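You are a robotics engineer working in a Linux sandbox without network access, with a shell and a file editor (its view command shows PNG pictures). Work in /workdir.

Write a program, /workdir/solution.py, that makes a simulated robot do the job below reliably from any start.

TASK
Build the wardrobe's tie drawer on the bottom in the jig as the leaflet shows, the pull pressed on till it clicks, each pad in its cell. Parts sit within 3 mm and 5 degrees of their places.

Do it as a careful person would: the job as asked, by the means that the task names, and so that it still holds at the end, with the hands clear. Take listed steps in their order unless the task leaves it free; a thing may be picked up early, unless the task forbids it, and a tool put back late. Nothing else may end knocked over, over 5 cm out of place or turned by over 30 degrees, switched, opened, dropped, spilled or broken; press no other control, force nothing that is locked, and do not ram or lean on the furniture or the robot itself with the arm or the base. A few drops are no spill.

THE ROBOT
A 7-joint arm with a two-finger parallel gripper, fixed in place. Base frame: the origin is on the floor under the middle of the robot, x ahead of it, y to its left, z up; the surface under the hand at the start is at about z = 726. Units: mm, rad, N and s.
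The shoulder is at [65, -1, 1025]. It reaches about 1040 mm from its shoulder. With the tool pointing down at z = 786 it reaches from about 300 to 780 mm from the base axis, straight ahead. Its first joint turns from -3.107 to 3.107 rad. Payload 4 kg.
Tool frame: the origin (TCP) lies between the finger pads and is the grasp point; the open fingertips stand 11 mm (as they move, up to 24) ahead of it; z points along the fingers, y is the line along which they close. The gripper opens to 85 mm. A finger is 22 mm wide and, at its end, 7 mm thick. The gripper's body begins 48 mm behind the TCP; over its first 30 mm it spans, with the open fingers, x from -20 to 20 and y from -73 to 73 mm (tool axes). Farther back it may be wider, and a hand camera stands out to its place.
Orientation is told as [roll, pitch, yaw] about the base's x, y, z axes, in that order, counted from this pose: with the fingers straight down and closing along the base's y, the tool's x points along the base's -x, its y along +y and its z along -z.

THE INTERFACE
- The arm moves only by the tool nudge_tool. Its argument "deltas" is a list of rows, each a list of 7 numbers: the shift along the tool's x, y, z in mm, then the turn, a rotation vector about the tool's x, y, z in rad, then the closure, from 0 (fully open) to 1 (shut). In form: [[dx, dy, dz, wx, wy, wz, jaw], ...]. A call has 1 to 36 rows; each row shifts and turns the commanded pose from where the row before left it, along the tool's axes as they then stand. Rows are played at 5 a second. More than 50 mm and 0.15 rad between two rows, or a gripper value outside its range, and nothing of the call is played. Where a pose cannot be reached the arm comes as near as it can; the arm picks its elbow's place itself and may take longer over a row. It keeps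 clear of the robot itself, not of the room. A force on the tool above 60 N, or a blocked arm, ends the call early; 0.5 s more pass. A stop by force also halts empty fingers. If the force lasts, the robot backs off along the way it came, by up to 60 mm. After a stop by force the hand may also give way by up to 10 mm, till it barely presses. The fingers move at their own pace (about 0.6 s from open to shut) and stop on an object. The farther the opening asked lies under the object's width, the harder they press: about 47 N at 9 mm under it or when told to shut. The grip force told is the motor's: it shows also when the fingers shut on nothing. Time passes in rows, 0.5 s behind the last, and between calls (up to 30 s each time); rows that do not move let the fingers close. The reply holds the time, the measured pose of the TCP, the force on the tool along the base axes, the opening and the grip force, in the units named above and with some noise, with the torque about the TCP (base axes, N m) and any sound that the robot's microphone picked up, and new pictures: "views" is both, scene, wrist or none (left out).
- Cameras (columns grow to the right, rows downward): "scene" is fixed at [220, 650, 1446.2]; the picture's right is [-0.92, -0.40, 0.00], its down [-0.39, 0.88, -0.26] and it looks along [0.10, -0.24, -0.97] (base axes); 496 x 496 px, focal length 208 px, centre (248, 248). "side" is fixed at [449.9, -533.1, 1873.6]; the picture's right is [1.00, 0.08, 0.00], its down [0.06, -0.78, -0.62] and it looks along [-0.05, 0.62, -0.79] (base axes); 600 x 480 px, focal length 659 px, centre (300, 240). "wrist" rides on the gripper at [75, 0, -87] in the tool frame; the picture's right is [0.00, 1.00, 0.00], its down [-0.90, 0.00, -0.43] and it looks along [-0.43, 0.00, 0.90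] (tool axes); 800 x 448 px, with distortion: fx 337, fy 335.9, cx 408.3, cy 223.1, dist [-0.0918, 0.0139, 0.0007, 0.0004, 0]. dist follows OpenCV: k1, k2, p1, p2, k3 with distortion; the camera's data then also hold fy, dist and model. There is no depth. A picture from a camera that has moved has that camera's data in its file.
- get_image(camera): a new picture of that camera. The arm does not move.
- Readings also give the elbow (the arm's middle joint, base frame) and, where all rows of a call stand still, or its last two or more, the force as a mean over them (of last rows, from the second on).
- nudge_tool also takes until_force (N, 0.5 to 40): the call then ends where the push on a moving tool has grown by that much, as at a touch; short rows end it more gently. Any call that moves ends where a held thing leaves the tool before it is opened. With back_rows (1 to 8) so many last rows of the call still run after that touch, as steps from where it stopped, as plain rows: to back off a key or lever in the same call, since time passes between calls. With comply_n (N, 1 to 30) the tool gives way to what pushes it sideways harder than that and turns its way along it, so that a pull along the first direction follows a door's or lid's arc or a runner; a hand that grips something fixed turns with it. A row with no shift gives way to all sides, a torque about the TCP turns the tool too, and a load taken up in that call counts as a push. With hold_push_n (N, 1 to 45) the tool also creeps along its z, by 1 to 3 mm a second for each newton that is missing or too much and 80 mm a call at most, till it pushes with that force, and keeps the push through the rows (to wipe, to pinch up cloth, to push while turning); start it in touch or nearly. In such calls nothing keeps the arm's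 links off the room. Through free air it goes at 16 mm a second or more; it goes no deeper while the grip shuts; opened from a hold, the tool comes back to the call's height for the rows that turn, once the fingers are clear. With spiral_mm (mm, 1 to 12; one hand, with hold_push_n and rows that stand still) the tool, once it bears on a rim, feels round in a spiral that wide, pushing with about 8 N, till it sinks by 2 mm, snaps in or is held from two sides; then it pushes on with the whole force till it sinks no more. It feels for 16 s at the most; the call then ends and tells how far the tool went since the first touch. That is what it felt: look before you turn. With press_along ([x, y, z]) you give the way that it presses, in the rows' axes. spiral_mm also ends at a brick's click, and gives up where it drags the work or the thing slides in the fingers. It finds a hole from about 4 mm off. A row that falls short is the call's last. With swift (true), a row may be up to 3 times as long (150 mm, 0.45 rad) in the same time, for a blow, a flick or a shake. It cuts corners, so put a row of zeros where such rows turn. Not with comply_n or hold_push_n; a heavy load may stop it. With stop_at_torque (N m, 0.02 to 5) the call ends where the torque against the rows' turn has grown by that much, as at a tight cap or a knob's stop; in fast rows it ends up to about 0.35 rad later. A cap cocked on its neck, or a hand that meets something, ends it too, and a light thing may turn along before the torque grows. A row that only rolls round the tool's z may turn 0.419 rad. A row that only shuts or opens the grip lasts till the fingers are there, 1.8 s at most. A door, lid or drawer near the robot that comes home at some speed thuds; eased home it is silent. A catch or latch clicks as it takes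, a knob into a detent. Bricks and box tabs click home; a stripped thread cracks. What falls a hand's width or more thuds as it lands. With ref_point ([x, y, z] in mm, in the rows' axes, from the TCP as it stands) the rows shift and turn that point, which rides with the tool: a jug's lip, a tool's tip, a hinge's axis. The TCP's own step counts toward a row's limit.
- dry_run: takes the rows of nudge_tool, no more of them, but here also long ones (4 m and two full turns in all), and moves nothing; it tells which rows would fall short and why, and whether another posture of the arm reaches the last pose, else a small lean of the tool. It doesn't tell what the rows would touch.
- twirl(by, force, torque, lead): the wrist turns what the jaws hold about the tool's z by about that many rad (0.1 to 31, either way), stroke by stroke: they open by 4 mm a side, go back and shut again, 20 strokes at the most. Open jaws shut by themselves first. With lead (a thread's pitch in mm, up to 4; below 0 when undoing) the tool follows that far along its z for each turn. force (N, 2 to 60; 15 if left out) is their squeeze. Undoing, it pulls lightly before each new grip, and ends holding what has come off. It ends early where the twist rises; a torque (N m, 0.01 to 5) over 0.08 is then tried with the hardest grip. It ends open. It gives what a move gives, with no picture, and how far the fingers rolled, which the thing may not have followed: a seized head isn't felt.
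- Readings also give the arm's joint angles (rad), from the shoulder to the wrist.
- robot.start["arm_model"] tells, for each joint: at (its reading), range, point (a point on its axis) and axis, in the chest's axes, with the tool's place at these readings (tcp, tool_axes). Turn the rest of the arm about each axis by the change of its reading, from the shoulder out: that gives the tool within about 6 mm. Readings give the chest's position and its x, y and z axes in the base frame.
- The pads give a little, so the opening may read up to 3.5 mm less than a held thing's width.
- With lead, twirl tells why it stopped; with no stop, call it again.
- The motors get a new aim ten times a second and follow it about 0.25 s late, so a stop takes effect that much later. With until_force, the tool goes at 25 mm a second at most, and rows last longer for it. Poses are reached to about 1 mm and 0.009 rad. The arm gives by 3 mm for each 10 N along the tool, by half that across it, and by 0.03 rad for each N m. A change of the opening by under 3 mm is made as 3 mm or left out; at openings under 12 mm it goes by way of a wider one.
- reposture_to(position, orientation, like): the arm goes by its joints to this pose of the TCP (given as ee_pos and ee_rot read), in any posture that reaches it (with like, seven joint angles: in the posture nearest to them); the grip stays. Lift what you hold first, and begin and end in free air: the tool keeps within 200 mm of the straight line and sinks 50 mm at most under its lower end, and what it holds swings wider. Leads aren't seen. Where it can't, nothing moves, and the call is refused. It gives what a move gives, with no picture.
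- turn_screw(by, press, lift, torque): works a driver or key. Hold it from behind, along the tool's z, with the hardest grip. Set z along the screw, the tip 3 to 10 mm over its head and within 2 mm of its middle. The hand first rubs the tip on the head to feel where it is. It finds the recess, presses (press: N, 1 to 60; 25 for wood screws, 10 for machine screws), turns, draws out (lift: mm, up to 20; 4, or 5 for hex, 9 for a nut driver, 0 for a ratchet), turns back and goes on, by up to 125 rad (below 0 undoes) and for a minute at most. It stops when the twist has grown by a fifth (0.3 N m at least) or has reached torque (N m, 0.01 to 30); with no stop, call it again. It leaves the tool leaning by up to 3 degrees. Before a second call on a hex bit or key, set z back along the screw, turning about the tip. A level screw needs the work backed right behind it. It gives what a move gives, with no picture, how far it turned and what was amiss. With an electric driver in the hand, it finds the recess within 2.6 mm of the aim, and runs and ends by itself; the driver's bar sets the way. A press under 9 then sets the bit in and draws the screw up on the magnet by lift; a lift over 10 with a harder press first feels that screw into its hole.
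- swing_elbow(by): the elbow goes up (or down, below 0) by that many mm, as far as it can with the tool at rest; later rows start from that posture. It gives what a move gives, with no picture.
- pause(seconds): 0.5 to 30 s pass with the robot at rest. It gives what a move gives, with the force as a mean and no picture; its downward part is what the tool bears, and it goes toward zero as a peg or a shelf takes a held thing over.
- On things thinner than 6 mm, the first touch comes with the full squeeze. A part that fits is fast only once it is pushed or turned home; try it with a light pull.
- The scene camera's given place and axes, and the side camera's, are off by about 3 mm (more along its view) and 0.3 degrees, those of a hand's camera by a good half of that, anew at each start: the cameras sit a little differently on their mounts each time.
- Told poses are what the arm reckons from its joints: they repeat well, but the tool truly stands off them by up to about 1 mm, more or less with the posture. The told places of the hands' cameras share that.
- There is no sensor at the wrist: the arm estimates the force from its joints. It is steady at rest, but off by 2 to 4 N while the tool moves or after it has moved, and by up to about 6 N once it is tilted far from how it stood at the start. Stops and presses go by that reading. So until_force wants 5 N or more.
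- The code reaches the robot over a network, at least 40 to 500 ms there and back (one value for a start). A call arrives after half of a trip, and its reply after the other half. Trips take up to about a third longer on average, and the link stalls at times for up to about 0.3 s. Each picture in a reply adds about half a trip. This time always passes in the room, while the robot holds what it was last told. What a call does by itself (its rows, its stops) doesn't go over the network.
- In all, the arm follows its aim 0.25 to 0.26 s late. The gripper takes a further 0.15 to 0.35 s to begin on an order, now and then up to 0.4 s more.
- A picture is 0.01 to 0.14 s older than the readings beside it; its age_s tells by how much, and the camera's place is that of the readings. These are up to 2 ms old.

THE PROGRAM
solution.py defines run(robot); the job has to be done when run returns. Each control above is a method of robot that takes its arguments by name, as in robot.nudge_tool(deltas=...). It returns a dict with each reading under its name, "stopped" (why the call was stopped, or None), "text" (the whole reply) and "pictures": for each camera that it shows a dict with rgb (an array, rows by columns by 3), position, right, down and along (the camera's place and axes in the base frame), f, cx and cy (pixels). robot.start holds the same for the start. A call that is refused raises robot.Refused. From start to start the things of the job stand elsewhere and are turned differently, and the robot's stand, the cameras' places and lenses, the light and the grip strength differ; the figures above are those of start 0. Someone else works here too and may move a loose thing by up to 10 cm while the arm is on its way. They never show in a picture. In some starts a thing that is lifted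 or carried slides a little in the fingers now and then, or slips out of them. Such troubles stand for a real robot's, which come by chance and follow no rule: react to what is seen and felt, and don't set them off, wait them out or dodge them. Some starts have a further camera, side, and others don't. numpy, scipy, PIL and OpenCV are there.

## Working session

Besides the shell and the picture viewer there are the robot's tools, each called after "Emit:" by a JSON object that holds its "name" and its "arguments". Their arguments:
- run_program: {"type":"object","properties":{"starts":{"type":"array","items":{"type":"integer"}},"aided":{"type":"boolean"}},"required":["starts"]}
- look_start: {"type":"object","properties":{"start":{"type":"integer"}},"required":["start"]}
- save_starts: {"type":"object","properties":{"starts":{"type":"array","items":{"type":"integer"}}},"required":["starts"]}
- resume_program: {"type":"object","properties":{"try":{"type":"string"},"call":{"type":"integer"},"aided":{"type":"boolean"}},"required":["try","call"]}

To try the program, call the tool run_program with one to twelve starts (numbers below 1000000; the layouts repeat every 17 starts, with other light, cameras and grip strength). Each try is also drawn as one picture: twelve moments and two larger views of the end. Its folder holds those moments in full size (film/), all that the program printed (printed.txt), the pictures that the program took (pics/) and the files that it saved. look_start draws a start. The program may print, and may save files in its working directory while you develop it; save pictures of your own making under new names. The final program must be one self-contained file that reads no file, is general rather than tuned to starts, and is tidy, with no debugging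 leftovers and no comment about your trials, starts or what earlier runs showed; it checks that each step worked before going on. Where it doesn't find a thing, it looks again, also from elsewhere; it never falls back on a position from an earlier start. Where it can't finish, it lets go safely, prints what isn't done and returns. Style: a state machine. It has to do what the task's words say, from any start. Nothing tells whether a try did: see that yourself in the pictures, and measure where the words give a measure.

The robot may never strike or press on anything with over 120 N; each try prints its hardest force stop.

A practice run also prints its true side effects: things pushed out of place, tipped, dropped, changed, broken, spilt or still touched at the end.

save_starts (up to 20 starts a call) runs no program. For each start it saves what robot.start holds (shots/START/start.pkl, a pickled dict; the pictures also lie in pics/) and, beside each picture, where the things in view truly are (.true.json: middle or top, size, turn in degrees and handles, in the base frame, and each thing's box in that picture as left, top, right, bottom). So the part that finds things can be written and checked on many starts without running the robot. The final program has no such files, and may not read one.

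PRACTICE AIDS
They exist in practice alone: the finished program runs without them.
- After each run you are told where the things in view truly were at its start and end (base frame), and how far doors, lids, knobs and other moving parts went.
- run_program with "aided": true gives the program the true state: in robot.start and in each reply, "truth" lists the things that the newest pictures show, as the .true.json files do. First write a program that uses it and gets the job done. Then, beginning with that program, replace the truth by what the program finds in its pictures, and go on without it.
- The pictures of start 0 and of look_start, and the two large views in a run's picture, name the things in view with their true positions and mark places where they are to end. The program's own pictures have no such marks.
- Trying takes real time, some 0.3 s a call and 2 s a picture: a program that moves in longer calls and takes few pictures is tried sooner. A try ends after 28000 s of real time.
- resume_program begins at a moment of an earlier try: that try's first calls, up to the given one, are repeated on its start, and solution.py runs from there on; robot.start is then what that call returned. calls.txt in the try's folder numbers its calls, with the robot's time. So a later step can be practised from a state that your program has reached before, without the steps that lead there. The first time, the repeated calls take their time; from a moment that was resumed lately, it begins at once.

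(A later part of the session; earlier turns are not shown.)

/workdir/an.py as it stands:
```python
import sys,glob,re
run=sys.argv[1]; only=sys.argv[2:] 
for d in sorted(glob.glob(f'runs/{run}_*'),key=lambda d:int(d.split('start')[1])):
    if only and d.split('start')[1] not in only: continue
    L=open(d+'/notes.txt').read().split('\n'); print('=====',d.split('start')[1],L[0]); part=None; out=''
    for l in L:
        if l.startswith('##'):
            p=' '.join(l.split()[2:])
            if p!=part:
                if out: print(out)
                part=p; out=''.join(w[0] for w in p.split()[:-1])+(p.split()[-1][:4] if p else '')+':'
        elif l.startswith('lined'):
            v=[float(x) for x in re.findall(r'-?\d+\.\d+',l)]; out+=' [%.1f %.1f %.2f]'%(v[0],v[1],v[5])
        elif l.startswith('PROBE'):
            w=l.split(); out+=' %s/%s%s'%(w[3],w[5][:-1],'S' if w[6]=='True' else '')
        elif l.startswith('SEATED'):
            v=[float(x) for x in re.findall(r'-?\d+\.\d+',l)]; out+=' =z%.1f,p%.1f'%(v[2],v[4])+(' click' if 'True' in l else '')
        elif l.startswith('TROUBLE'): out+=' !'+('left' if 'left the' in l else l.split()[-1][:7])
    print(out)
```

View /workdir/start0/pics/000_side.png

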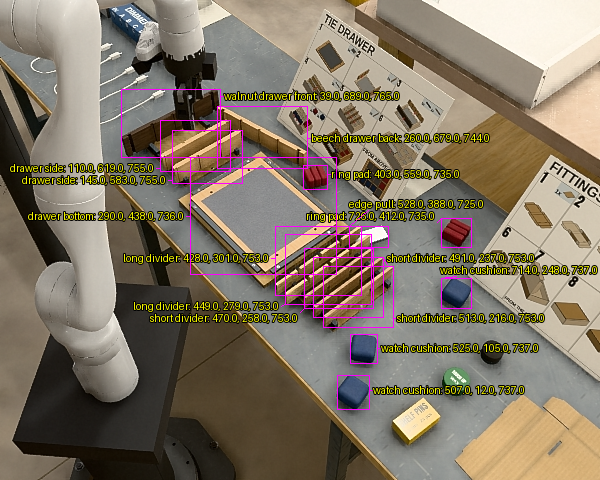

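```bash
cd /workdir; python an.py 012 | cut -c1-330
```

```text
===== 17 ROUGH True
lside: [-0.2 -1.0 -0.03] 1.3/-0.0 =z-0.7,p0.2
rside: [0.1 0.3 -0.37] 0.6/-0.0 =z0.2,p0.0
fron: [-0.0 1.6 0.04] 3.5/-0.0 [-0.1 1.6 0.04] 3.3/-0.0 [-0.2 -0.8 -0.07] 0.2/0.0 =z-0.7,p-0.6
back: [0.2 0.9 0.27] 3.2/0.0 [0.1 0.5 -0.02] 0.2/0.0 =z-1.0,p0.0
nldivi: [1.1 -0.1 0.13] 0.7/0.2 =z27.4,p-7.8 !home [0.1 0.5 0.02] 1.1/0.5 =z28.9,p-7.7 !home !place !place !place !place !place !place !place !place !place !place
===== 19 ROUGH True
lside: [0.0 -0.6 -0.41] 3.0/0.4 [0.0 0.3 0.04] 0.7/-0.0S [0.1 -0.5 -0.01] 5.3/-0.3 [0.8 -0.2 -0.07] 5.5/-0.4 !joints [-0.5 -0.1 0.07] -0.9/-0.0 =z-0.5,p0.2
rside: [-1.6 0.1 0.07] 3.7/0.2 [-0.1 0.6 0.01] -0.9/-0.0 =z-0.1,p-0.2
fron: [1.5 -0.3 0.01] 3.9/-0.0 [-0.0 0.4 0.01] 0.4/0.3S [-0.0 -0.7 -0.04] 0.3/-0.3 =z0.1,p0.1
back: [-0.2 -1.0 -0.10] -0.3/0.0 =z-0.7,p0.1
nldivi: [1.2 -0.0 0.02] 1.2/0.6 [-0.3 0.5 0.08] -0.3/0.0 =z-0.6,p0.2
fldivi: [-1.9 0.1 -0.01] -0.7/0.1 =z-0.5,p-0.0
lsdivi: [-0.0 1.1 -0.03] -0.7/-0.0 2.8/0.9 [0.3 0.7 0.08] -1.3/-0.0 -1.4/-0.1 =z-0.5,p-0.1
msdivi: [-0.1 -0.8 0.49] 1.1/0.0 2.9/-0.4S !fingers [0.1 0.9 0.08] 0.7/0.0 0.9/0.0 =z0.5,p-0.0
rsdivi: [1.2 0.2 -0.04] -0.6/0.0 -0.7/-0.1 =z-0.7,p-0.2
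pull: !it [0.2 -0.8 0.05] =z-0.8,p-0.4 !place !one) !one) !one) !one) !one) !one)
===== 20 ROUGH False
lside: [-0.1 -0.2 -0.06] 0.9/-0.0 =z-0.1,p-0.0
rside: [0.3 0.2 0.04] 0.6/0.0 =z-1.0,p-0.1
fron: [-0.3 0.2 -0.02] 3.1/-0.0 [-0.3 0.8 -0.02] 3.1/-0.0 [-0.3 -0.7 -0.02] 1.0/-0.5S [0.6 0.3 0.10] 3.1/0.1 !joints [-0.5 -0.1 -0.07] 3.1/-0.0 [0.2 0.2 -0.36] 0.4/-0.4S [0.1 -0.2 0.22] 0.6/0.4S [-0.0 -0.0 -0.01] 2.8/0.0 !joints [0.8 0.7 0.04] 3.1/0.0 [-0.5 -0.5 0.04] -0.8/0.0 =z-1.1,p0.1
back: [0.2 0.1 0.02] 0.6/-0.0 =z-1.8,p-0.4
nldivi: [0.0 -0.2 0.07] -0.5/-0.0 =z-2.1,p0.2 !home [0.1 0.4 0.09] 0.5/0.0 =z25.2,p-7.3 !home [0.1 -0.2 0.06] 0.5/-0.0 =z-2.5,p0.4 !home [0.8 -0.1 0.09] -0.2/0.4S !joints [-0.7 -0.0 -0.02] -0.9/0.0 =z-1.2,p0.3
fldivi: [0.3 -0.2 -0.01] 0.3/0.0 =z26.0,p-7.9 !home [-0.2 0.5 0.11] 1.5/-0.0S [-0.3 -0.4 0.04] 0.8/-0.0 =z29.3,p5.5 !home [0.7 -0.1 -0.10] 3.2/-0.6 !joints [-0.4 -0.2 0.07] 3.4/-0.6S [0.2 -0.1 -0.39] 3.7/-0.5S [0.3 0.1 0.39] 3.7/-0.5S !fingers [-0.1 -0.1 0.00] 3.8/0.5S !joints [0.8 0.5 0.11] 3.9/0.5S [-0.3 -0.7 -0.10] 3.2/0.6S !
===== 21 ROUGH True
lside: [-0.0 0.2 -0.24] 0.5/0.0 =z-0.7,p0.3
rside: [-0.0 -1.0 -0.02] 2.4/0.0 [0.1 0.9 -0.02] 2.2/-0.0 [-0.2 -0.4 0.03] 0.4/0.0 =z0.2,p0.0
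fron: [-0.3 -0.5 0.26] 0.7/0.0 =z1.0,p0.2
back: !left [-0.1 1.1 0.05] 3.2/0.0 [0.1 0.7 -0.06] 0.5/-0.4S [0.1 -0.8 -0.10] -0.6/0.0 =z-0.8,p0.2
nldivi: [-0.3 -1.0 0.10] 1.2/-0.5 =z16.6,p6.3 !home [-0.1 0.4 -0.05] -0.4/-0.0 =z-0.6,p0.0
fldivi: [-0.2 0.6 -0.33] 1.0/-0.7S [-0.1 0.3 0.04] -0.9/0.0 =z-0.7,p0.1
lsdivi: [1.4 0.1 -0.03] -1.1/-0.0 -2.0/-0.0 =z0.6,p0.2
msdivi: [0.1 1.8 -0.03] 1.3/-0.2 7.6/0.1 [0.1 0.5 -0.03] 0.7/0.0 3.8/0.8 [0.1 -0.5 0.09] 0.6/0.0 0.8/-0.0 =z-0.1,p-0.1
rsdivi: [-0.1 1.5 -0.00] 2.1/-0.5 [0.1 0.8 0.11] 0.6/-0.0 0.4/0.0S [-0.1 -0.4 0.01] 0.2/-0.0 0.5/-0.0 =z2.8,p-0.2 !home [0.4 0.2 0.10] -1.0/0.0 -0.7/0.0 =z0.2,p-0.2
pull: [-0.0 -1.4 0.10] =z-14.2,p-0.1 !fingers !seen !seen
===== 22 ROUGH True
lside: [0.1 0.7 -0.06] 0.5/0.0 =z0.4,p-0.0
rside: [0.3 1.9 0.07] 3.8/0.1 [-0.2 0.5 0.07] 3.8/0.4 [0.1 -0.7 0.07] -0.0/-0.0 =z-0.1,p-0.2
fron: [-1.2 0.3 -0.02] 4.0/0.0 [-0.1 0.5 -0.02] 4.1/0.0 [0.2 -0.3 -0.02] -0.3/0.0 =z-0.3,p0.1
back: [-0.1 2.2 0.00] 3.6/-0.0 [-0.1 0.6 0.00] -0.6/0.0 =z-0.3,p-0.1
nldivi: [0.1 -0.9 -0.36] 0.3/0.6S [0.2 0.9 -0.04] -0.6/0.0 =z-0.4,p0.0
fldivi: [0.0 0.9 -0.03] 0.5/0.0 =z-0.1,p0.1
lsdivi: [0.0 0.5 -0.42] 0.2/0.0 0.4/0.0 =z-0.3,p0.1
msdivi: [1.0 0.2 -0.03] 0.4/-0.0 2.2/0.7 [0.1 0.7 -0.03] 0.1/-0.0 0.1/-0.0 =z0.1,p0.3
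rsdivi: [1.0 -0.2 -0.04] 0.1/0.0 -0.1/-0.1 =z-0.0,p0.0
pull: [-0.1 -0.3 0.47] =z1.2,p0.2 [-0.1 0.8 -0.10] =z0.4,p-0.1 [-0.1 -0.6 -0.07] =z-0.1,p0.1 [0.7 0.2 0.06] =z1.1,p-2.0 !click [-0.9 -0.3 0.04] =z0.4,p-0.1 !one) !one) !seen
===== 23 ROUGH False
lside: !left [0.0 0.2 -0.01] 3.6/-0.1 [-0.1 0.7 -0.01] 0.6/0.0 =z-0.4,p0.3
rside: !seen !seen
===== 24 ROUGH True
lside: [0.1 1.5 -0.08] 3.4/-0.2 [0.0 0.5 -0.08] 0.3/0.0 =z-0.6,p0.1
rside: [0.1 1.4 0.02] 2.4/-0.2 [0.3 0.6 0.02] 0.3/-0.0 =z0.2,p-0.3
fron: !left [-1.7 0.0 0.01] -0.6/0.0 =z-0.3,p0.1
back: [-0.1 1.1 0.05] 3.6/-0.0 [0.1 0.3 0.05] 3.6/0.0 [-0.1 -0.6 0.05] -0.3/-0.0 =z-0.4,p0.0
nldivi: [0.1 1.7 -0.01] -1.0/-0.0 =z-0.4,p-0.7
fldivi: [0.9 -0.0 0.01] -1.2/-0.0 =z-1.3,p-0.8
lsdivi: [-1.1 -0.3 -0.04] -0.5/0.0 -0.4/0.0 =z-3.7,p-1.4 !home [0.3 0.2 -0.02] -0.9/0.0 -1.1/0.0 =z-5.7,p-2.1 !home !left [-0.1 -0.3 0.08] -0.2/-0.0 -0.1/-0.0 =z-0.6,p-0.3
msdivi: !place !place [-0.0 0.5 -0.23] -0.5/-0.0 -0.6/-0.0 =z-0.8,p-0.2
rsdivi: [-1.2 0.4 -0.02] -0.7/0.0 -1.2/0.1 =z0.6,p-0.8
pull: [0.0 1.0 -1.29] =z-0.6,p0.0 !one) !one) !seen
===== 26 ROUGH True
lside: [-0.2 -1.9 0.03] 3.9/-0.1 [0.2 0.8 0.03] 0.6/0.0 =z0.6,p-0.1
rside: [-0.2 0.2 0.32] 3.3/0.1 [0.3 0.3 -0.10] 0.7/-0.0 =z-0.3,p-0.2
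fron: [-0.3 0.7 0.24] 3.9/0.0 [-0.4 0.5 -0.05] 3.9/0.0 [-0.1 -0.5 -0.05] -0.1/-0.0 =z-0.2,p0.2
back: [-0.1 1.4 0.00] 3.5/0.0 [0.2 0.7 0.12] 3.6/0.0 [0.3 -0.5 -0.11] -0.8/-0.0 =z-0.2,p0.1
nldivi: [0.7 0.1 0.06] -0.8/0.0 =z-0.4,p0.1
fldivi: [-0.9 -0.3 -0.01] -1.2/0.0 =z-0.4,p0.0
lsdivi: [-1.9 -0.3 0.01] -1.1/-0.0 -1.3/0.0 =z-0.9,p-0.4
msdivi: [-0.1 0.6 -0.21] 0.1/0.0 0.4/0.0 =z-0.3,p0.1
rsdivi: [0.1 -0.8 0.53] 2.1/-0.6 [-0.0 0.9 0.02] -0.2/0.0 0.2/0.0 =z-6.5,p-1.5 !home [-0.1 -0.8 0.03] 0.3/0.1 0.4/-0.1S [0.6 0.1 -0.09] 0.3/0.0 0.3/0.0S !joints [-0.4 -0.0 0.03] 0.0/-0.0 -0.2/-0.0 =z-0.3,p-0.3
pull: [0.0 1.3 0.04] =z-9.4,p-0.2 [0.2 0.7 -0.08] =z-13.8,p0.1 [0.0 -0.4 0.04] !place [0.1 -0.4 0.09] =z-0.6,p-0.0 !one) !left !seen
===== 29 ROUGH True
lside: [-0.1 0.8 0.05] 0.6/-0.1 =z0.8,p0.1
rside: [1.5 0.1 0.06] 4.0/0.2 [-0.2 0.7 0.06] 3.9/0.3 [0.1 -0.7 0.06] 1.1/0.1 =z0.6,p0.1
fron: [0.6 -0.0 0.05] 5.1/-0.1 [-0.1 0.4 0.05] 5.3/0.0 [-0.1 -0.7 -0.01] 0.4/0.0 =z1.3,p-0.1
back: [-0.1 0.8 0.49] 1.9/0.4 [0.1 0.4 -0.01] 0.2/-0.0 =z-0.2,p0.1
nldivi: [1.0 0.1 0.05] 0.9/0.1 =z27.8,p-8.6 !home [0.0 0.4 0.05] -0.2/0.0 =z-0.5,p-0.1
fldivi: [-0.2 -1.8 0.01] 0.4/0.2 =z27.8,p-8.1 !home [0.2 0.4 0.03] -0.2/-0.0 =z-0.6,p0.0
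lsdivi: !left [-0.1 0.3 -0.30] 0.3/0.0 3.1/0.8S [0.1 0.7 -0.08] 0.1/-0.0 3.0/0.4S [0.2 -0.5 -0.03] -0.2/-0.0 3.0/0.8 [0.6 -0.1 -0.03] 0.1/-0.0 2.9/0.5 !joints [-0.4 0.1 -0.01] -0.0/-0.0S [-0.1 0.1 -0.30] -0.0/-0.0 3.3/0.6S !fingers [0.1 0.1 0.40] -0.9/-0.0 2.7/0.8S [0.2 0.1 -0.05] -0.5/-0.0 2.8/0.7 !joints [0.5 0.9 0.09] -0.0/0.
===== 31 ROUGH False
lside: [-0.1 0.3 -0.03] 1.1/0.0 =z1.2,p0.1
rside: [-0.1 0.1 -0.00] 1.1/-0.1 =z0.8,p0.0
fron: [0.1 -0.4 0.04] 1.3/0.4S [-0.3 0.5 0.08] 4.1/-0.0 [-0.1 -0.5 0.08] 1.5/0.2S [0.5 0.3 -0.06] 4.0/-0.0 !joints [-0.3 -0.1 -0.07] 1.1/-0.4S [-0.0 0.2 -0.28] 3.8/-0.0 [-0.3 -0.1 0.23] 3.8/0.1 [-0.3 0.1 0.00] 0.7/-0.4S !joints [0.5 0.8 -0.05] 4.3/-0.0 [-0.8 -0.6 -0.05] 0.3/-0.0 =z0.4,p-0.1
back: [0.1 -0.1 0.01] 0.1/0.0 =z-0.2,p-0.1
nldivi: [-0.4 0.2 0.04] -0.1/-0.0 =z-0.1,p0.1
fldivi: [-0.2 0.3 0.06] -0.7/-0.0 =z0.1,p-0.2
lsdivi: [0.1 -0.3 0.11] -0.7/-0.1 -0.5/0.0S [0.3 0.6 -0.01] -0.7/-0.0 -0.2/0.0S [-0.0 -0.4 0.00] -0.4/0.0 -0.1/0.0 =z-1.0,p-0.1
msdivi: [-0.2 -0.1 -0.04] -0.1/0.0 0.2/-0.1 =z0.2,p0.1
rsdivi: [0.2 -0.2 0.01] -0.5/-0.0 -0.5/-0.0 =z-0.3,p-0.5
pull: [-0.3 0.1 0.13] =z-0.1,p0.2 !one) !one) !one) !seen
===== 32 ROUGH True
lside: [0.1 0.5 0.39] 0.3/-0.0 =z0.1,p-0.1
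rside: [0.2 1.2 0.01] 3.6/0.2 [0.2 0.8 0.07] 0.2/-0.1 =z-0.3,p-0.2
fron: [-1.8 0.2 0.03] 4.7/-0.4 [0.2 0.6 0.01] 4.9/-0.2 [-0.1 -0.2 0.01] 0.0/-0.0 =z1.1,p0.1
back: [0.0 2.1 0.02] -0.3/0.0 =z20.8,p0.1 !home !seen !seen
===== 33 ROUGH True
lside: [1.1 -0.1 -0.06] 2.0/-0.0 [0.1 0.4 -0.06] 0.8/-0.0 =z1.1,p-0.2
rside: [-1.5 0.1 -0.06] -0.0/0.1 =z-0.6,p-0.2
fron: [-0.8 0.2 -0.08] 1.0/0.0 =z-0.0,p-0.0
back: [1.8 0.2 0.13] 2.7/0.6 [0.2 0.7 -0.00] 1.1/0.5 =z39.6,p-3.5 !home [0.2 -0.5 -0.01] 1.7/-0.0 [0.8 -0.7 -0.07] 1.0/-0.0 =z-0.5,p-1.2
nldivi: [0.2 0.9 -0.05] -0.1/0.0 =z-2.1,p0.5 !home [0.3 0.7 -0.06] 0.1/0.0 =z-1.7,p0.2
fldivi: [-0.1 1.8 0.08] -0.8/0.0 =z-1.8,p0.5
lsdivi: [0.2 1.5 -0.01] -0.8/0.0 2.6/0.6 [-0.1 0.6 -0.01] -1.0/0.0 -0.7/-0.0 =z17.6,p-0.0 !home [-0.0 -0.5 0.02] -0.5/-0.0S [0.8 -0.1 -0.09] -0.4/0.0 -0.2/0.0S !joints [-0.3 0.1 0.01] -0.7/0.0 -0.8/0.0 =z17.1,p-0.6 !home [0.2 -0.1 -0.45] -0.1/0.0 -0.3/0.0 =z17.4,p0.1 !home [0.1 -0.2 0.29] -0.8/-0.1 -0.9/0.0 =z17.2,p-0.1 !home [-
```

```bash
cd /workdir; awk '/## next_part near long/,/## next_part far long/' runs/012_start29/notes.txt | cut -c1-210 | head -90
```

```text
## next_part near long divider
## approach near long divider
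grips [2.1, 9.1, 9.6, 16.0, 16.6] (195.00 0.00 30.00 | 0.00 0.00 90.00)
  t=213.6 [195.    0.1  93.1] yaw -90.0 [0.1 0.1] off [-0.   0.1  0.6] F [-1. -0. -1.] M [-0.04 -0.03  0.09] op 19.1 0.0  
  view 51
measure [('(-0.27 0.11 -0.41 | 0.00 0.00 -0.06)', array([1., 1.])), ('(1.49 0.12 0.91 | 0.00 0.00 179.94)', array([0.62, 1.  ]))]
## grasp near long divider
  t=214.7 [194.6  -0.6  62.5] yaw -89.9 [-0.   0.1] off [-0.3 -0.3  0.4] F [2. 1. 1.] M [-0.03  0.3   0.17] op 19.1 0.1  
  t=216.4 [195.   -0.4  32.3] yaw -89.9 [-0.   0.1] off [ 0.1 -0.1  0.2] F [ 0. -1.  0.] M [0.23 0.09 0.04] op 19.1 0.2 {'until_force': 10} 
  t=217.6 [195.   -0.4  32.5] yaw -89.9 [-0.   0.1] off [ 0.1 -0.1  0.4] F [ 1. -1.  1.] M [0.25 0.11 0.04] op 6.1 37.3  
  t=218.3 [195.   -0.3  32.5] yaw -89.9 [0.1 0.1] off [0.1 0.  0.4] F [ 0. -1.  2.] M [0.11 0.16 0.05] op 6.1 37.1  
  view 52
gripped (0.18 0.12 0.08 | 0.00 0.00 0.06) [1.   0.92]
follow (0.05 0.00 0.13 | 0.00 -0.06 0.00) 1.92
held (0.17 0.12 -0.29 | -0.00 0.11 0.06)
  t=219.7 [194.2   0.2  57. ] yaw -90.0 [-0.   0.1] off [-0.7  0.5  0.9] F [-1.  1. -1.] M [-0.11 -0.14 -0.1 ] op 6.1 36.9  
## check_grip near long divider
mates [[-0.59, 0.54, -0.04], [-0.7, 0.73, -0.02]]
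  t=223.7 [ 24.2 -22.7 113.3] yaw -0.3 [ 0.1 -0. ] off [-0.8  0.6  0.5] F [ 0.  0. -2.] M [ 0.01  0.15 -0.05] op 6.1 37.1  
  view 53
follow (-1.00 -0.12 -1.23 | 0.00 0.65 0.02) 1.91
checked (0.00 -0.00 0.00 | 0.00 0.00 0.00) [0.96 0.95] (-0.83 -0.01 -1.52 | -0.00 0.76 0.08)
  t=224.7 [ -0.8 -31.9 114.6] yaw 0.1 [-0.1  0.3] off [-0.6 -0.2  0.5] F [ 0.  0. -1.] M [ 0.09  0.12 -0.16] op 6.1 36.6  
## enter near long divider
PECK 0 [0.95 0.   0.  ]
  t=225.7 [ -2.  -30.9  92. ] yaw 0.1 [-0.1  0.4] off [-0.9  0.8 -0.1] F [ 0. -2. -0.] M [ 0.2   0.07 -0.02] op 6.1 37.4  
  t=227.0 [ -1.4 -32.2  92.8] yaw -0.2 [0.3 0.7] off [-0.6 -0.2  0.7] F [-0.  1. -3.] M [-0.12  0.01 -0.07] op 6.1 37.0  
  t=228.4 [ -1.4 -31.7  92.5] yaw 0.0 [-0.2  0.5] off [-0.7  0.2  0.4] F [-1. -0. -3.] M [ 0.09  0.07 -0.08] op 6.1 37.0  
lined (1.03 0.13 16.44 | 0.17 0.30 0.05)
  t=229.2 [ -1.2 -31.3  92.7] yaw 0.0 [-0.2  0.5] off [-0.5  0.6  0.6] F [-1. -1. -2.] M [ 0.08  0.09 -0.1 ] op 6.1 36.8  
  view 54
follow (0.01 -0.01 -0.00 | 0.00 0.00 -0.01) 1.96
felt ['(-0.03 -0.03 0.00 | 0.00 -0.00 0.01)[0.2 1. ]']
  t=231.1 [ -1.4 -31.5  85. ] yaw 0.0 [-0.2  0.6] off [-0.7  0.4  0.9] F [ 1.  0. -1.] M [-0.04  0.34  0.16] op 6.1 37.3  
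  view 55
follow (0.00 -0.01 0.06 | -0.00 -0.22 0.01) 1.88
PROBE 48 lag 0.9 tilt 0.11 False
## seat near long divider
  t=233.3 [ -1.4 -30.9  61.6] yaw 0.0 [-0.1  0.9] off [-0.7  1.  21.5] F [ 0. -1.  0.] M [ 0.38  0.21 -0.09] op 6.1 36.9 {'until_force': 15} stopped in row 7: the force on the tool changed by as much as was ask
  t=234.9 [ -1.3 -30.8  61.5] yaw 0.0 [0.2 0.9] off [-0.6  1.1 11.9] F [ 1. -6. 32.] M [ 0.31  0.27 -0.12] op 6.1 37.2  
  t=235.8 [ -0.7 -31.9  61.4] yaw 0.0 [-0.1  0.9] off [ 0.   0.  -0.1] F [-1. -2. -1.] M [ 0.43  0.16 -0.03] op 6.1 36.7  
  t=236.6 [ -0.8 -31.8  61.4] yaw 0.0 [-0.1  0.9] off [-0.1  0.1 -0.1] F [-1. -2. -1.] M [ 0.44  0.1  -0.03] op 6.1 36.8  
  view 56
follow (7.84 -0.04 6.47 | 0.00 -8.43 -0.04) 1.46
SEATED (8.48 0.08 27.82 | 0.12 -8.59 0.00)
TROUBLE it does not go home
## recover near long divider
  t=237.5 [ -0.8 -31.8  61.4] yaw 0.0 [-0.1  0.9] off [-0.1  0.1 -0.1] F [-1. -2. -1.] M [ 0.43  0.09 -0.08] op 6.1 36.9  
  t=239.1 [ -1.1 -31.5 107. ] yaw 0.0 [-0.1  0.9] off [-0.4  0.4 -0.2] F [-0. -0. -4.] M [ 0.2  -0.   -0.15] op 6.1 36.6  
  t=243.1 [194.8  -7.5  49.9] yaw -89.9 [-7.6 -0.2] off [-0.1  0.2 -0.4] F [-0.  0. -1.] M [ 0.2 -0.   0.1] op 6.1 36.6  
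  t=245.1 [194.9  -6.9  31.7] yaw -90.2 [-8.  -0.1] off [0.  0.7 8.4] F [-0.  1. -1.] M [-0.23  0.    0.01] op 6.1 37.1 {'until_force': 8} stopped in row 7: the force on the tool changed by as much as was asked
  t=246.3 [194.9  -6.7  31.4] yaw -90.3 [-8.1 -0.1] off [0.  0.9 3.7] F [-0.  0.  8.] M [-0.56  0.06  0.01] op 6.1 36.7  
  t=247.1 [194.6  -8.3  31.6] yaw -90.2 [-7.9 -0.1] off [-0.3 -0.6  0.2] F [ 1.  2. -0.] M [-0.19  0.04 -0.01] op 6.1 37.0  
  t=248.2 [194.5  -7.9  31.3] yaw -90.2 [-7.9 -0.1] off [-0.4 -0.2 -0.1] F [ 0.  1. -1.] M [-0.07  0.13 -0.07] op 18.7 0.1  
  t=249.2 [194.5  -7.   61.5] yaw -90.2 [-7.8 -0.2] off [-0.4  0.7  0.1] F [-0.  0. -3.] M [-0.11  0.09 -0.27] op 18.7 0.2  
## approach near long divider
grips [2.1, 9.1, 9.6, 16.0, 16.6] (194.89 -0.27 29.59 | -0.00 0.00 89.94)
  t=250.2 [194.7   0.3  92.3] yaw -90.2 [-0.1 -0.2] off [-0.2  0.6  0.2] F [ 0. -0. -3.] M [ 0.05 -0.02  0.04] op 18.7 0.1  
  view 57
measure [('(-0.00 0.43 -0.01 | 0.00 0.00 0.01)', array([0.  , 0.92])), ('(-3.48 0.43 0.14 | -0.00 -0.00 -179.99)', array([0.22, 0.93]))]
## search near long divider
  t=252.8 [194.7   0.1 161.6] yaw -111.7 [14.1 -5.5] off [-0.4  0.   0.4] F [-2.  1. -3.] M [ 0.08 -0.16 -0.13] op 85.0 0.0  
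  view 58
candidate 0.93 (223.19 -0.17 30.00 | 0.00 0.00 90.00)
candidate 0.82 (194.85 -17.16 30.00 | 0.00 0.00 91.50)
candidate 0.64 (193.46 -78.72 15.00 | 0.00 0.00 91.50)
candidate 0.49 (259.51 79.92 15.00 | 0.00 0.00 87.00)
candidate 0.48 (197.06 -56.63 30.00 | 0.00 0.00 93.00)
candidate 0.46 (-29.20 213.87 15.00 | 0.00 0.00 4.50)
  t=256.4 [191.4 -24.6 163.1] yaw -112.7 [14.  -5.7] off [-0.2  0.2  0.2] F [-0.  1.  1.] M [ 0.14  0.15 -0.22] op 85.0 0.1  
  view 59
candidate 0.93 (195.28 -10.20 30.00 | 0.00 0.00 90.00)
candidate 0.8 (224.52 -6.83 30.00 | 0.00 0.00 91.50)
candidate 0.6 (193.96 -86.31 15.00 | 0.00 0.00 88.50)
candidate 0.49 (286.85 79.39 15.00 | 0.00 0.00 93.00)
candidate 0.48 (286.07 -80.30 15.00 | 0.00 0.00 87.00)
candidate 0.46 (252.08 -40.97 30.00 | 0.00 0.00 87.00)
candidate 0.43 (-62.53 211.28 15.00 | 0.00 0.00 3.00)
measure [('(0.18 0.84 -0.40 | 0.00 -0.00 0.01)', array([1.  , 0.83])), ('(0.27 0.82 -0.48 | -0.00 0.00 -179.97)', array([0.68, 0.85]))]
## approach near long divider
grips [2.1, 9.1, 9.6, 16.0, 16.6] (194.44 -10.01 29.60 | 0.00 -0.00 90.01)
  t=261.8 [194.   -9.8  92. ] yaw -90.0 [-0.2  0.1] off [-0.5  0.3 -0.1] F [-1.  0. -1.] M [-0.1  -0.15  0.14] op 19.4 0.1  
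  view 60
measure [('(0.22 -0.14 -0.10 | -0.00 -0.00 -0.09)', array([0.88, 0.97])), ('(1.57 -0.14 0.75 | 0.00 0.00 179.90)', array([0.5 , 0.96]))]
## grasp near long divider
  t=262.8 [193.9  -9.2  62.3] yaw -90.0 [-0.2  0.1] off [-0.7  0.6  0.3] F [-0.  0.  0.] M [-0.07 -0.04 -0.03] op 19.4 0.2  
  t=264.6 [194.2  -9.7  32. ] yaw -90.0 [-0.2  0.1] off [-0.4  0.1 -0. ] F [-2. -1. -1.] M [ 0.37 -0.19  0.06] op 19.4 0.1 {'until_force': 10} 
  t=265.8 [194.5  -9.7  31.8] yaw -90.0 [-0.2 -0. ] off [-0.1  0.1 -0.2] F [-1. -1. -0.] M [ 0.37 -0.3  -0.01] op 6.1 37.0  
  t=266.5 [194.5  -9.7  31.8] yaw -90.0 [-0.2 -0. ] off [-0.1  0.1 -0.2] F [-1. -1. -0.] M [ 0.35 -0.29 -0.  ] op 6.1 36.6  
  view 61
```

```bash
cd /workdir; for s in 17 19 20 21 22 24 26 29 31 32 33; do echo == $s; grep -E "^HOME" runs/012_start$s/notes.txt | head -10 | tail -7 | cut -c6-110; done
```

```text
== 17
left side (0.55 -0.48 -0.06 | -0.00 -0.00 0.14) [0.72 0.99]
right side (0.17 0.72 -0.01 | 0.00 0.00 0.16) [1.   0.81]
front (-0.16 -0.21 -0.08 | 0.00 -0.00 0.20) [0.89 0.82]
left side (0.29 -0.22 -0.05 | -0.00 -0.00 0.21) [0.56 0.97]
right side (-0.26 0.72 -0.03 | -0.00 0.00 0.32) [1.   0.89]
front (0.04 0.01 -0.09 | -0.00 -0.00 0.19) [0.87 0.83]
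back (1.18 0.35 -0.15 | -0.00 -0.00 0.13) [0.84 1.  ]
== 19
left side (-0.27 -0.05 -0.03 | -0.00 -0.00 0.09) [1.   0.98]
right side (-0.14 0.30 -0.04 | -0.00 0.00 0.18) [1.   0.88]
front (0.30 -0.62 -0.08 | -0.00 -0.00 -0.10) [0.95 0.79]
left side (-0.62 -0.23 -0.04 | -0.00 -0.00 -0.09) [1.   0.96]
right side (0.59 0.26 -0.06 | -0.00 0.00 -0.00) [1. 1.]
front (-0.09 0.01 -0.02 | -0.00 -0.00 0.06) [0.97 0.84]
back (-0.02 -0.92 -0.18 | -0.00 -0.00 -0.01) [0.98 1.  ]
== 20
left side (0.16 0.25 0.01 | -0.00 0.00 -0.14) [0.19 0.98]
right side (-0.53 0.51 -0.05 | -0.00 0.00 -0.12) [0.73 1.  ]
front (0.04 -0.43 -0.07 | -0.00 -0.00 -0.10) [0.8  0.89]
left side (1.33 0.13 -0.04 | -0.00 -0.00 0.06) [0.19 0.89]
right side (-0.70 0.65 -0.06 | -0.00 0.00 0.18) [0.65 1.  ]
front (0.41 -0.40 -0.09 | -0.00 -0.00 -0.15) [0.81 0.89]
back (0.50 0.72 -0.26 | -0.00 -0.00 -0.01) [0.38 1.  ]
== 21
left side (0.29 0.56 -0.04 | -0.00 -0.00 0.47) [1.  0.8]
right side (0.22 -0.46 -0.04 | -0.00 0.00 0.27) [1.  0.9]
front (1.26 -0.63 -0.03 | -0.00 -0.00 0.13) [1.   0.72]
left side (-0.07 0.53 -0.04 | -0.00 -0.00 0.32) [0.62 0.9 ]
right side (0.42 -0.51 -0.04 | -0.00 0.00 0.27) [0.62 1.  ]
front (1.36 0.20 -0.03 | -0.00 -0.00 0.20) [0.95 0.74]
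back (-0.22 0.09 -0.12 | -0.00 0.00 0.08) [0.95 0.96]
== 22
left side (-0.46 -0.16 0.01 | -0.00 0.00 -0.07) [0.31 0.89]
right side (-0.46 -0.27 -0.03 | 0.00 0.00 -0.06) [0.85 1.  ]
front (0.72 -0.54 -0.03 | -0.00 -0.00 0.10) [1.   0.92]
left side (0.65 0.97 -0.06 | -0.00 -0.00 0.12) [0.85 0.92]
right side (-0.58 -0.47 -0.05 | -0.00 0.00 0.22) [1. 1.]
front (0.80 -0.68 -0.02 | -0.00 -0.00 0.06) [1.   0.93]
back (-0.19 0.51 -0.23 | -0.00 0.00 0.11) [0.92 1.  ]
== 24
left side (-0.42 0.18 -0.03 | -0.00 -0.00 -0.27) [1. 1.]
right side (0.28 0.20 -0.03 | -0.00 0.00 -0.27) [1.   0.99]
front (-1.00 0.79 -0.06 | -0.00 -0.00 -0.07) [0.83 0.91]
left side (-0.24 -0.48 -0.05 | -0.00 -0.00 -0.20) [1. 1.]
right side (0.58 0.59 -0.05 | -0.00 0.00 -0.18) [1. 1.]
front (-1.22 0.89 -0.07 | -0.00 -0.00 0.05) [0.94 0.9 ]
back (0.39 -0.48 -0.10 | -0.00 0.00 0.14) [1.   0.96]
== 26
left side (-0.10 -0.13 -0.01 | 0.00 0.00 0.49) [0.81 1.  ]
right side (0.57 0.62 -0.01 | 0.00 0.00 0.42) [0.94 1.  ]
front (0.67 -0.26 -0.04 | -0.00 -0.00 0.18) [0.97 0.94]
left side (-0.04 -0.22 -0.02 | 0.00 0.00 0.40) [0.77 1.  ]
right side (-0.11 0.74 -0.03 | -0.00 0.00 0.41) [1. 1.]
front (0.33 -0.48 -0.03 | -0.00 -0.00 0.07) [0.88 0.94]
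back (1.16 -0.33 -0.13 | 0.00 -0.00 -0.02) [1. 1.]
== 29
left side (0.29 0.45 0.00 | 0.00 0.00 0.20) [0.81 0.86]
right side (-0.45 -0.47 -0.01 | -0.00 0.00 0.13) [1. 1.]
front (0.91 -1.06 -0.00 | -0.00 -0.00 -0.14) [1.   0.86]
left side (0.76 0.47 -0.02 | 0.00 -0.00 0.43) [0.92 0.9 ]
right side (-0.52 -0.38 -0.04 | -0.00 0.00 0.39) [0.92 1.  ]
front (1.04 -1.00 0.01 | -0.00 -0.00 -0.05) [1.   0.84]
back (0.47 0.59 -0.05 | 0.00 0.00 0.05) [1. 1.]
== 31
left side (-0.08 -0.70 0.01 | -0.00 0.00 -0.03) [1.   0.97]
right side (0.32 0.18 0.00 | -0.00 -0.00 -0.17) [1.   0.98]
front (-0.83 0.00 0.06 | 0.00 -0.00 0.20) [1.   0.83]
left side (0.10 0.00 -0.05 | -0.00 -0.00 -0.38) [1.   0.94]
right side (-0.57 -0.49 -0.05 | -0.00 0.00 -0.07) [1.   0.97]
front (-0.47 -0.23 0.07 | 0.00 -0.00 -0.11) [1.   0.75]
back (-0.78 -0.21 -0.03 | 0.00 0.00 -0.06) [1. 1.]
== 32
left side (0.50 0.13 -0.09 | -0.00 -0.00 0.05) [0.53 1.  ]
left side (0.64 -0.02 -0.10 | -0.00 -0.00 0.03) [0.97 1.  ]
right side (-1.12 -0.22 -0.03 | -0.00 0.00 0.11) [0.64 0.96]
left side (1.09 0.09 -0.05 | -0.00 -0.00 0.07) [0.64 0.99]
right side (-0.62 -0.37 -0.03 | -0.00 0.00 0.14) [0.82 0.97]
front (0.71 -0.98 -0.04 | -0.00 -0.00 0.18) [0.94 0.88]
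== 33
left side (-0.23 -0.02 -0.01 | -0.00 -0.00 -0.27) [0.68 0.98]
right side (-0.67 0.18 -0.04 | -0.00 0.00 -0.38) [1.   0.78]
front (-0.70 -0.19 -0.01 | -0.00 -0.00 0.04) [0.94 0.88]
left side (-0.00 -0.82 0.00 | 0.00 0.00 -0.04) [0.   0.91]
right side (-0.00 -1.41 0.00 | 0.00 0.00 -0.01) [0.   0.89]
front (0.30 1.77 -0.01 | -0.00 0.00 0.22) [0.04 0.7 ]
back (0.29 0.67 -0.11 | 0.00 -0.00 -0.39) [0.86 1.  ]
```

```bash
cd /workdir; python dv.py 012_start29 2 1 53 54 55 56
```

```text
(no output)
```

View /workdir/tmp/m.png

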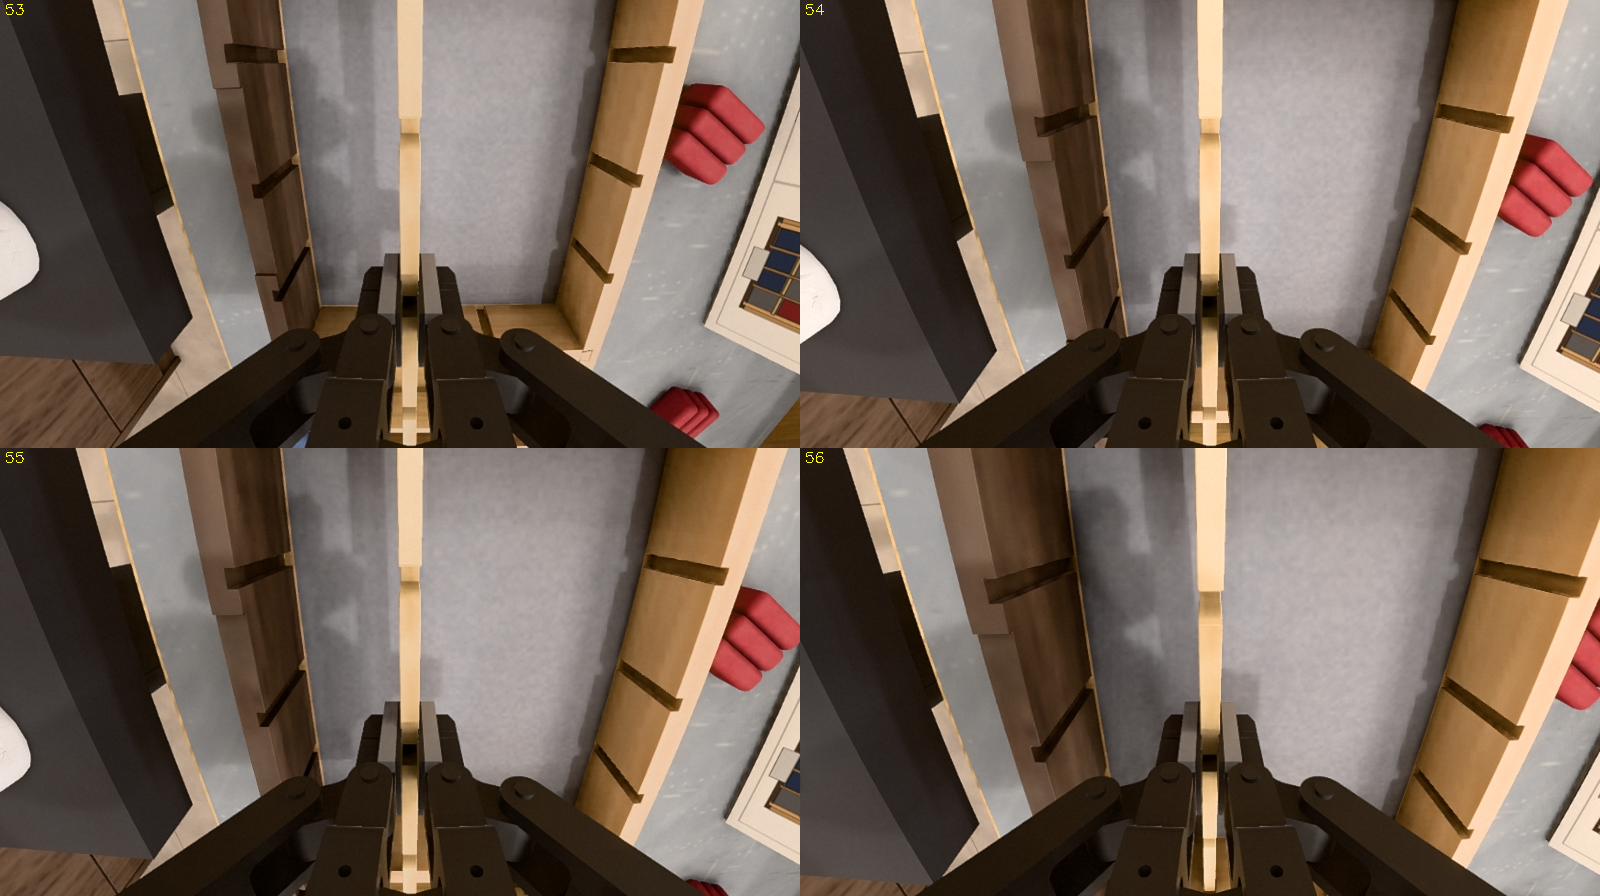

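```bash
cd /workdir; cat > tmp/s1.py <<'E'
import glob,re
for d in sorted(glob.glob('runs/012_*')):
    L=open(d+'/notes.txt').read().split('\n'); st=None; out=[]; prev=None
    for l in L:
        if l.startswith('##'): prev=st; st=l.split()[1]; p=l.split()[2:]
        if l.startswith('follow') and st=='check_grip' and prev=='grasp':
            v=[float(x) for x in re.findall(r'-?\d+\.\d+',l)]
            nm=''.join(w[0] for w in p[:-1])+p[-1][:2]
            out.append(nm+(':%.1f,%.1f,%.1f'%(v[0],v[2],v[4]) if len(v)>3 else ':None'))
    print(d[-2:],' '.join(out[:14]))
E
python tmp/s1.py
```

```text
17 lsi:-0.0,-0.1,-0.2 rsi:0.1,0.2,-0.0 fr:0.2,-0.2,-0.2 ba:-0.0,-0.1,0.0 nldi:-1.0,-1.1,0.5 nldi:-0.1,0.0,-0.1
19 lsi:-0.0,-0.1,-0.1 lsi:-0.0,-0.1,-0.1 rsi:0.0,0.1,-0.1 fr:-0.2,0.6,0.5 ba:0.1,-0.2,-0.1 nldi:-0.1,0.1,-0.1 fldi:-0.2,-0.1,0.1 lsdi:0.1,-0.1,0.6 msdi:0.0,0.0,0.1 msdi:0.1,0.1,0.7 rsdi:-0.0,0.3,-0.1 pu:0.1,-0.1,-0.0
20 lsi:-0.0,-0.1,-0.1 rsi:-0.0,-0.0,-0.0 fr:-0.3,0.5,0.3 fr:0.0,0.5,0.5 fr:-0.1,0.4,0.3 ba:-0.1,0.1,0.0 nldi:-0.1,0.1,-0.0 nldi:-1.0,-1.2,0.7 nldi:-0.1,-0.1,0.1 nldi:-1.0,-1.2,0.7 nldi:-0.1,-3.1,0.1 fldi:-1.0,-1.2,0.7 fldi:None fldi:-0.1,4.8,-0.9
21 lsi:0.0,-0.1,-0.2 rsi:0.1,0.0,-0.0 fr:-0.3,-5.0,0.5 ba:-0.0,-2.4,-0.0 nldi:-0.3,-0.1,0.2 nldi:-0.1,0.1,0.1 fldi:-0.3,-0.2,0.2 lsdi:0.1,0.5,0.9 msdi:0.0,0.8,0.6 rsdi:-0.0,1.1,0.1 rsdi:-0.0,1.0,0.3 pu:0.7,-0.9,0.2
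22 lsi:-0.1,-0.1,-0.2 rsi:-0.0,-0.0,-0.0 fr:-0.3,0.7,0.6 ba:0.1,-0.2,-0.1 nldi:-0.2,0.0,-0.1 fldi:-0.1,-0.1,0.1 lsdi:0.1,0.2,0.5 msdi:0.1,0.5,0.7 rsdi:0.0,0.4,0.1 pu:0.1,0.4,-0.2 pu:-0.1,0.4,0.4
23 lsi:-0.0,-0.3,-0.4
24 lsi:-0.1,-0.1,-0.2 rsi:-0.0,0.1,-0.1 fr:0.3,0.0,0.2 ba:-0.1,0.0,-0.1 nldi:-0.2,-0.0,0.5 fldi:-0.8,-0.8,0.0 lsdi:0.1,0.7,0.7 lsdi:0.1,0.6,0.7 lsdi:0.1,0.5,0.5 msdi:0.0,0.7,0.4 rsdi:-0.1,0.8,0.0 pu:-0.3,-0.3,-0.1
26 lsi:-0.0,-0.1,-0.2 rsi:-0.0,0.1,-0.0 fr:-0.1,0.2,0.0 ba:-0.2,-0.3,0.2 nldi:-0.0,0.2,-0.1 fldi:-0.2,-0.1,0.1 lsdi:0.0,0.0,0.3 msdi:0.1,0.3,0.6 rsdi:0.0,0.5,0.4 rsdi:0.0,0.4,0.4 rsdi:-0.0,0.6,0.2 pu:0.5,-0.4,0.1 pu:-0.5,-0.4,-0.1
29 lsi:0.0,-0.2,-0.3 rsi:-0.0,-0.0,-0.0 fr:-0.6,-3.9,0.8 ba:-0.4,-0.4,0.2 nldi:-1.0,-1.2,0.7 nldi:-0.2,-0.2,0.1 fldi:-1.0,-1.2,0.8 fldi:-0.3,-2.0,0.2 lsdi:0.0,0.2,0.0 lsdi:1.2,-4.5,1.6 lsdi:0.0,0.3,0.0 lsdi:0.1,0.3,0.5 lsdi:0.4,-0.6,-0.3
31 lsi:0.0,-0.0,-0.0 rsi:-0.0,-0.0,0.0 fr:0.3,-0.1,0.1 fr:-0.1,0.3,0.2 fr:0.4,-0.2,0.0 ba:0.1,-0.2,-0.2 nldi:-0.0,0.2,-0.1 fldi:-0.1,0.1,-0.0 lsdi:0.1,0.4,0.6 msdi:0.1,0.5,1.1 rsdi:0.0,0.5,0.2 pu:0.2,0.3,-0.2
32 lsi:-0.0,-0.1,-0.2 rsi:0.1,0.1,-0.0 fr:0.1,0.5,0.7 ba:None
33 lsi:-0.1,0.0,-0.0 rsi:0.1,0.1,-0.1 fr:0.1,0.2,0.4 ba:-0.3,-0.5,-0.7 ba:-0.1,0.4,0.4 nldi:-1.0,-1.1,0.6 nldi:-0.9,-1.0,0.4 fldi:-0.9,-1.0,0.5 lsdi:0.1,-0.1,0.6 lsdi:0.1,-0.0,0.1 lsdi:0.1,0.0,0.4 lsdi:0.1,-0.1,0.5 lsdi:0.0,0.0,0.2 lsdi:0.0,0.1,0.1
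```

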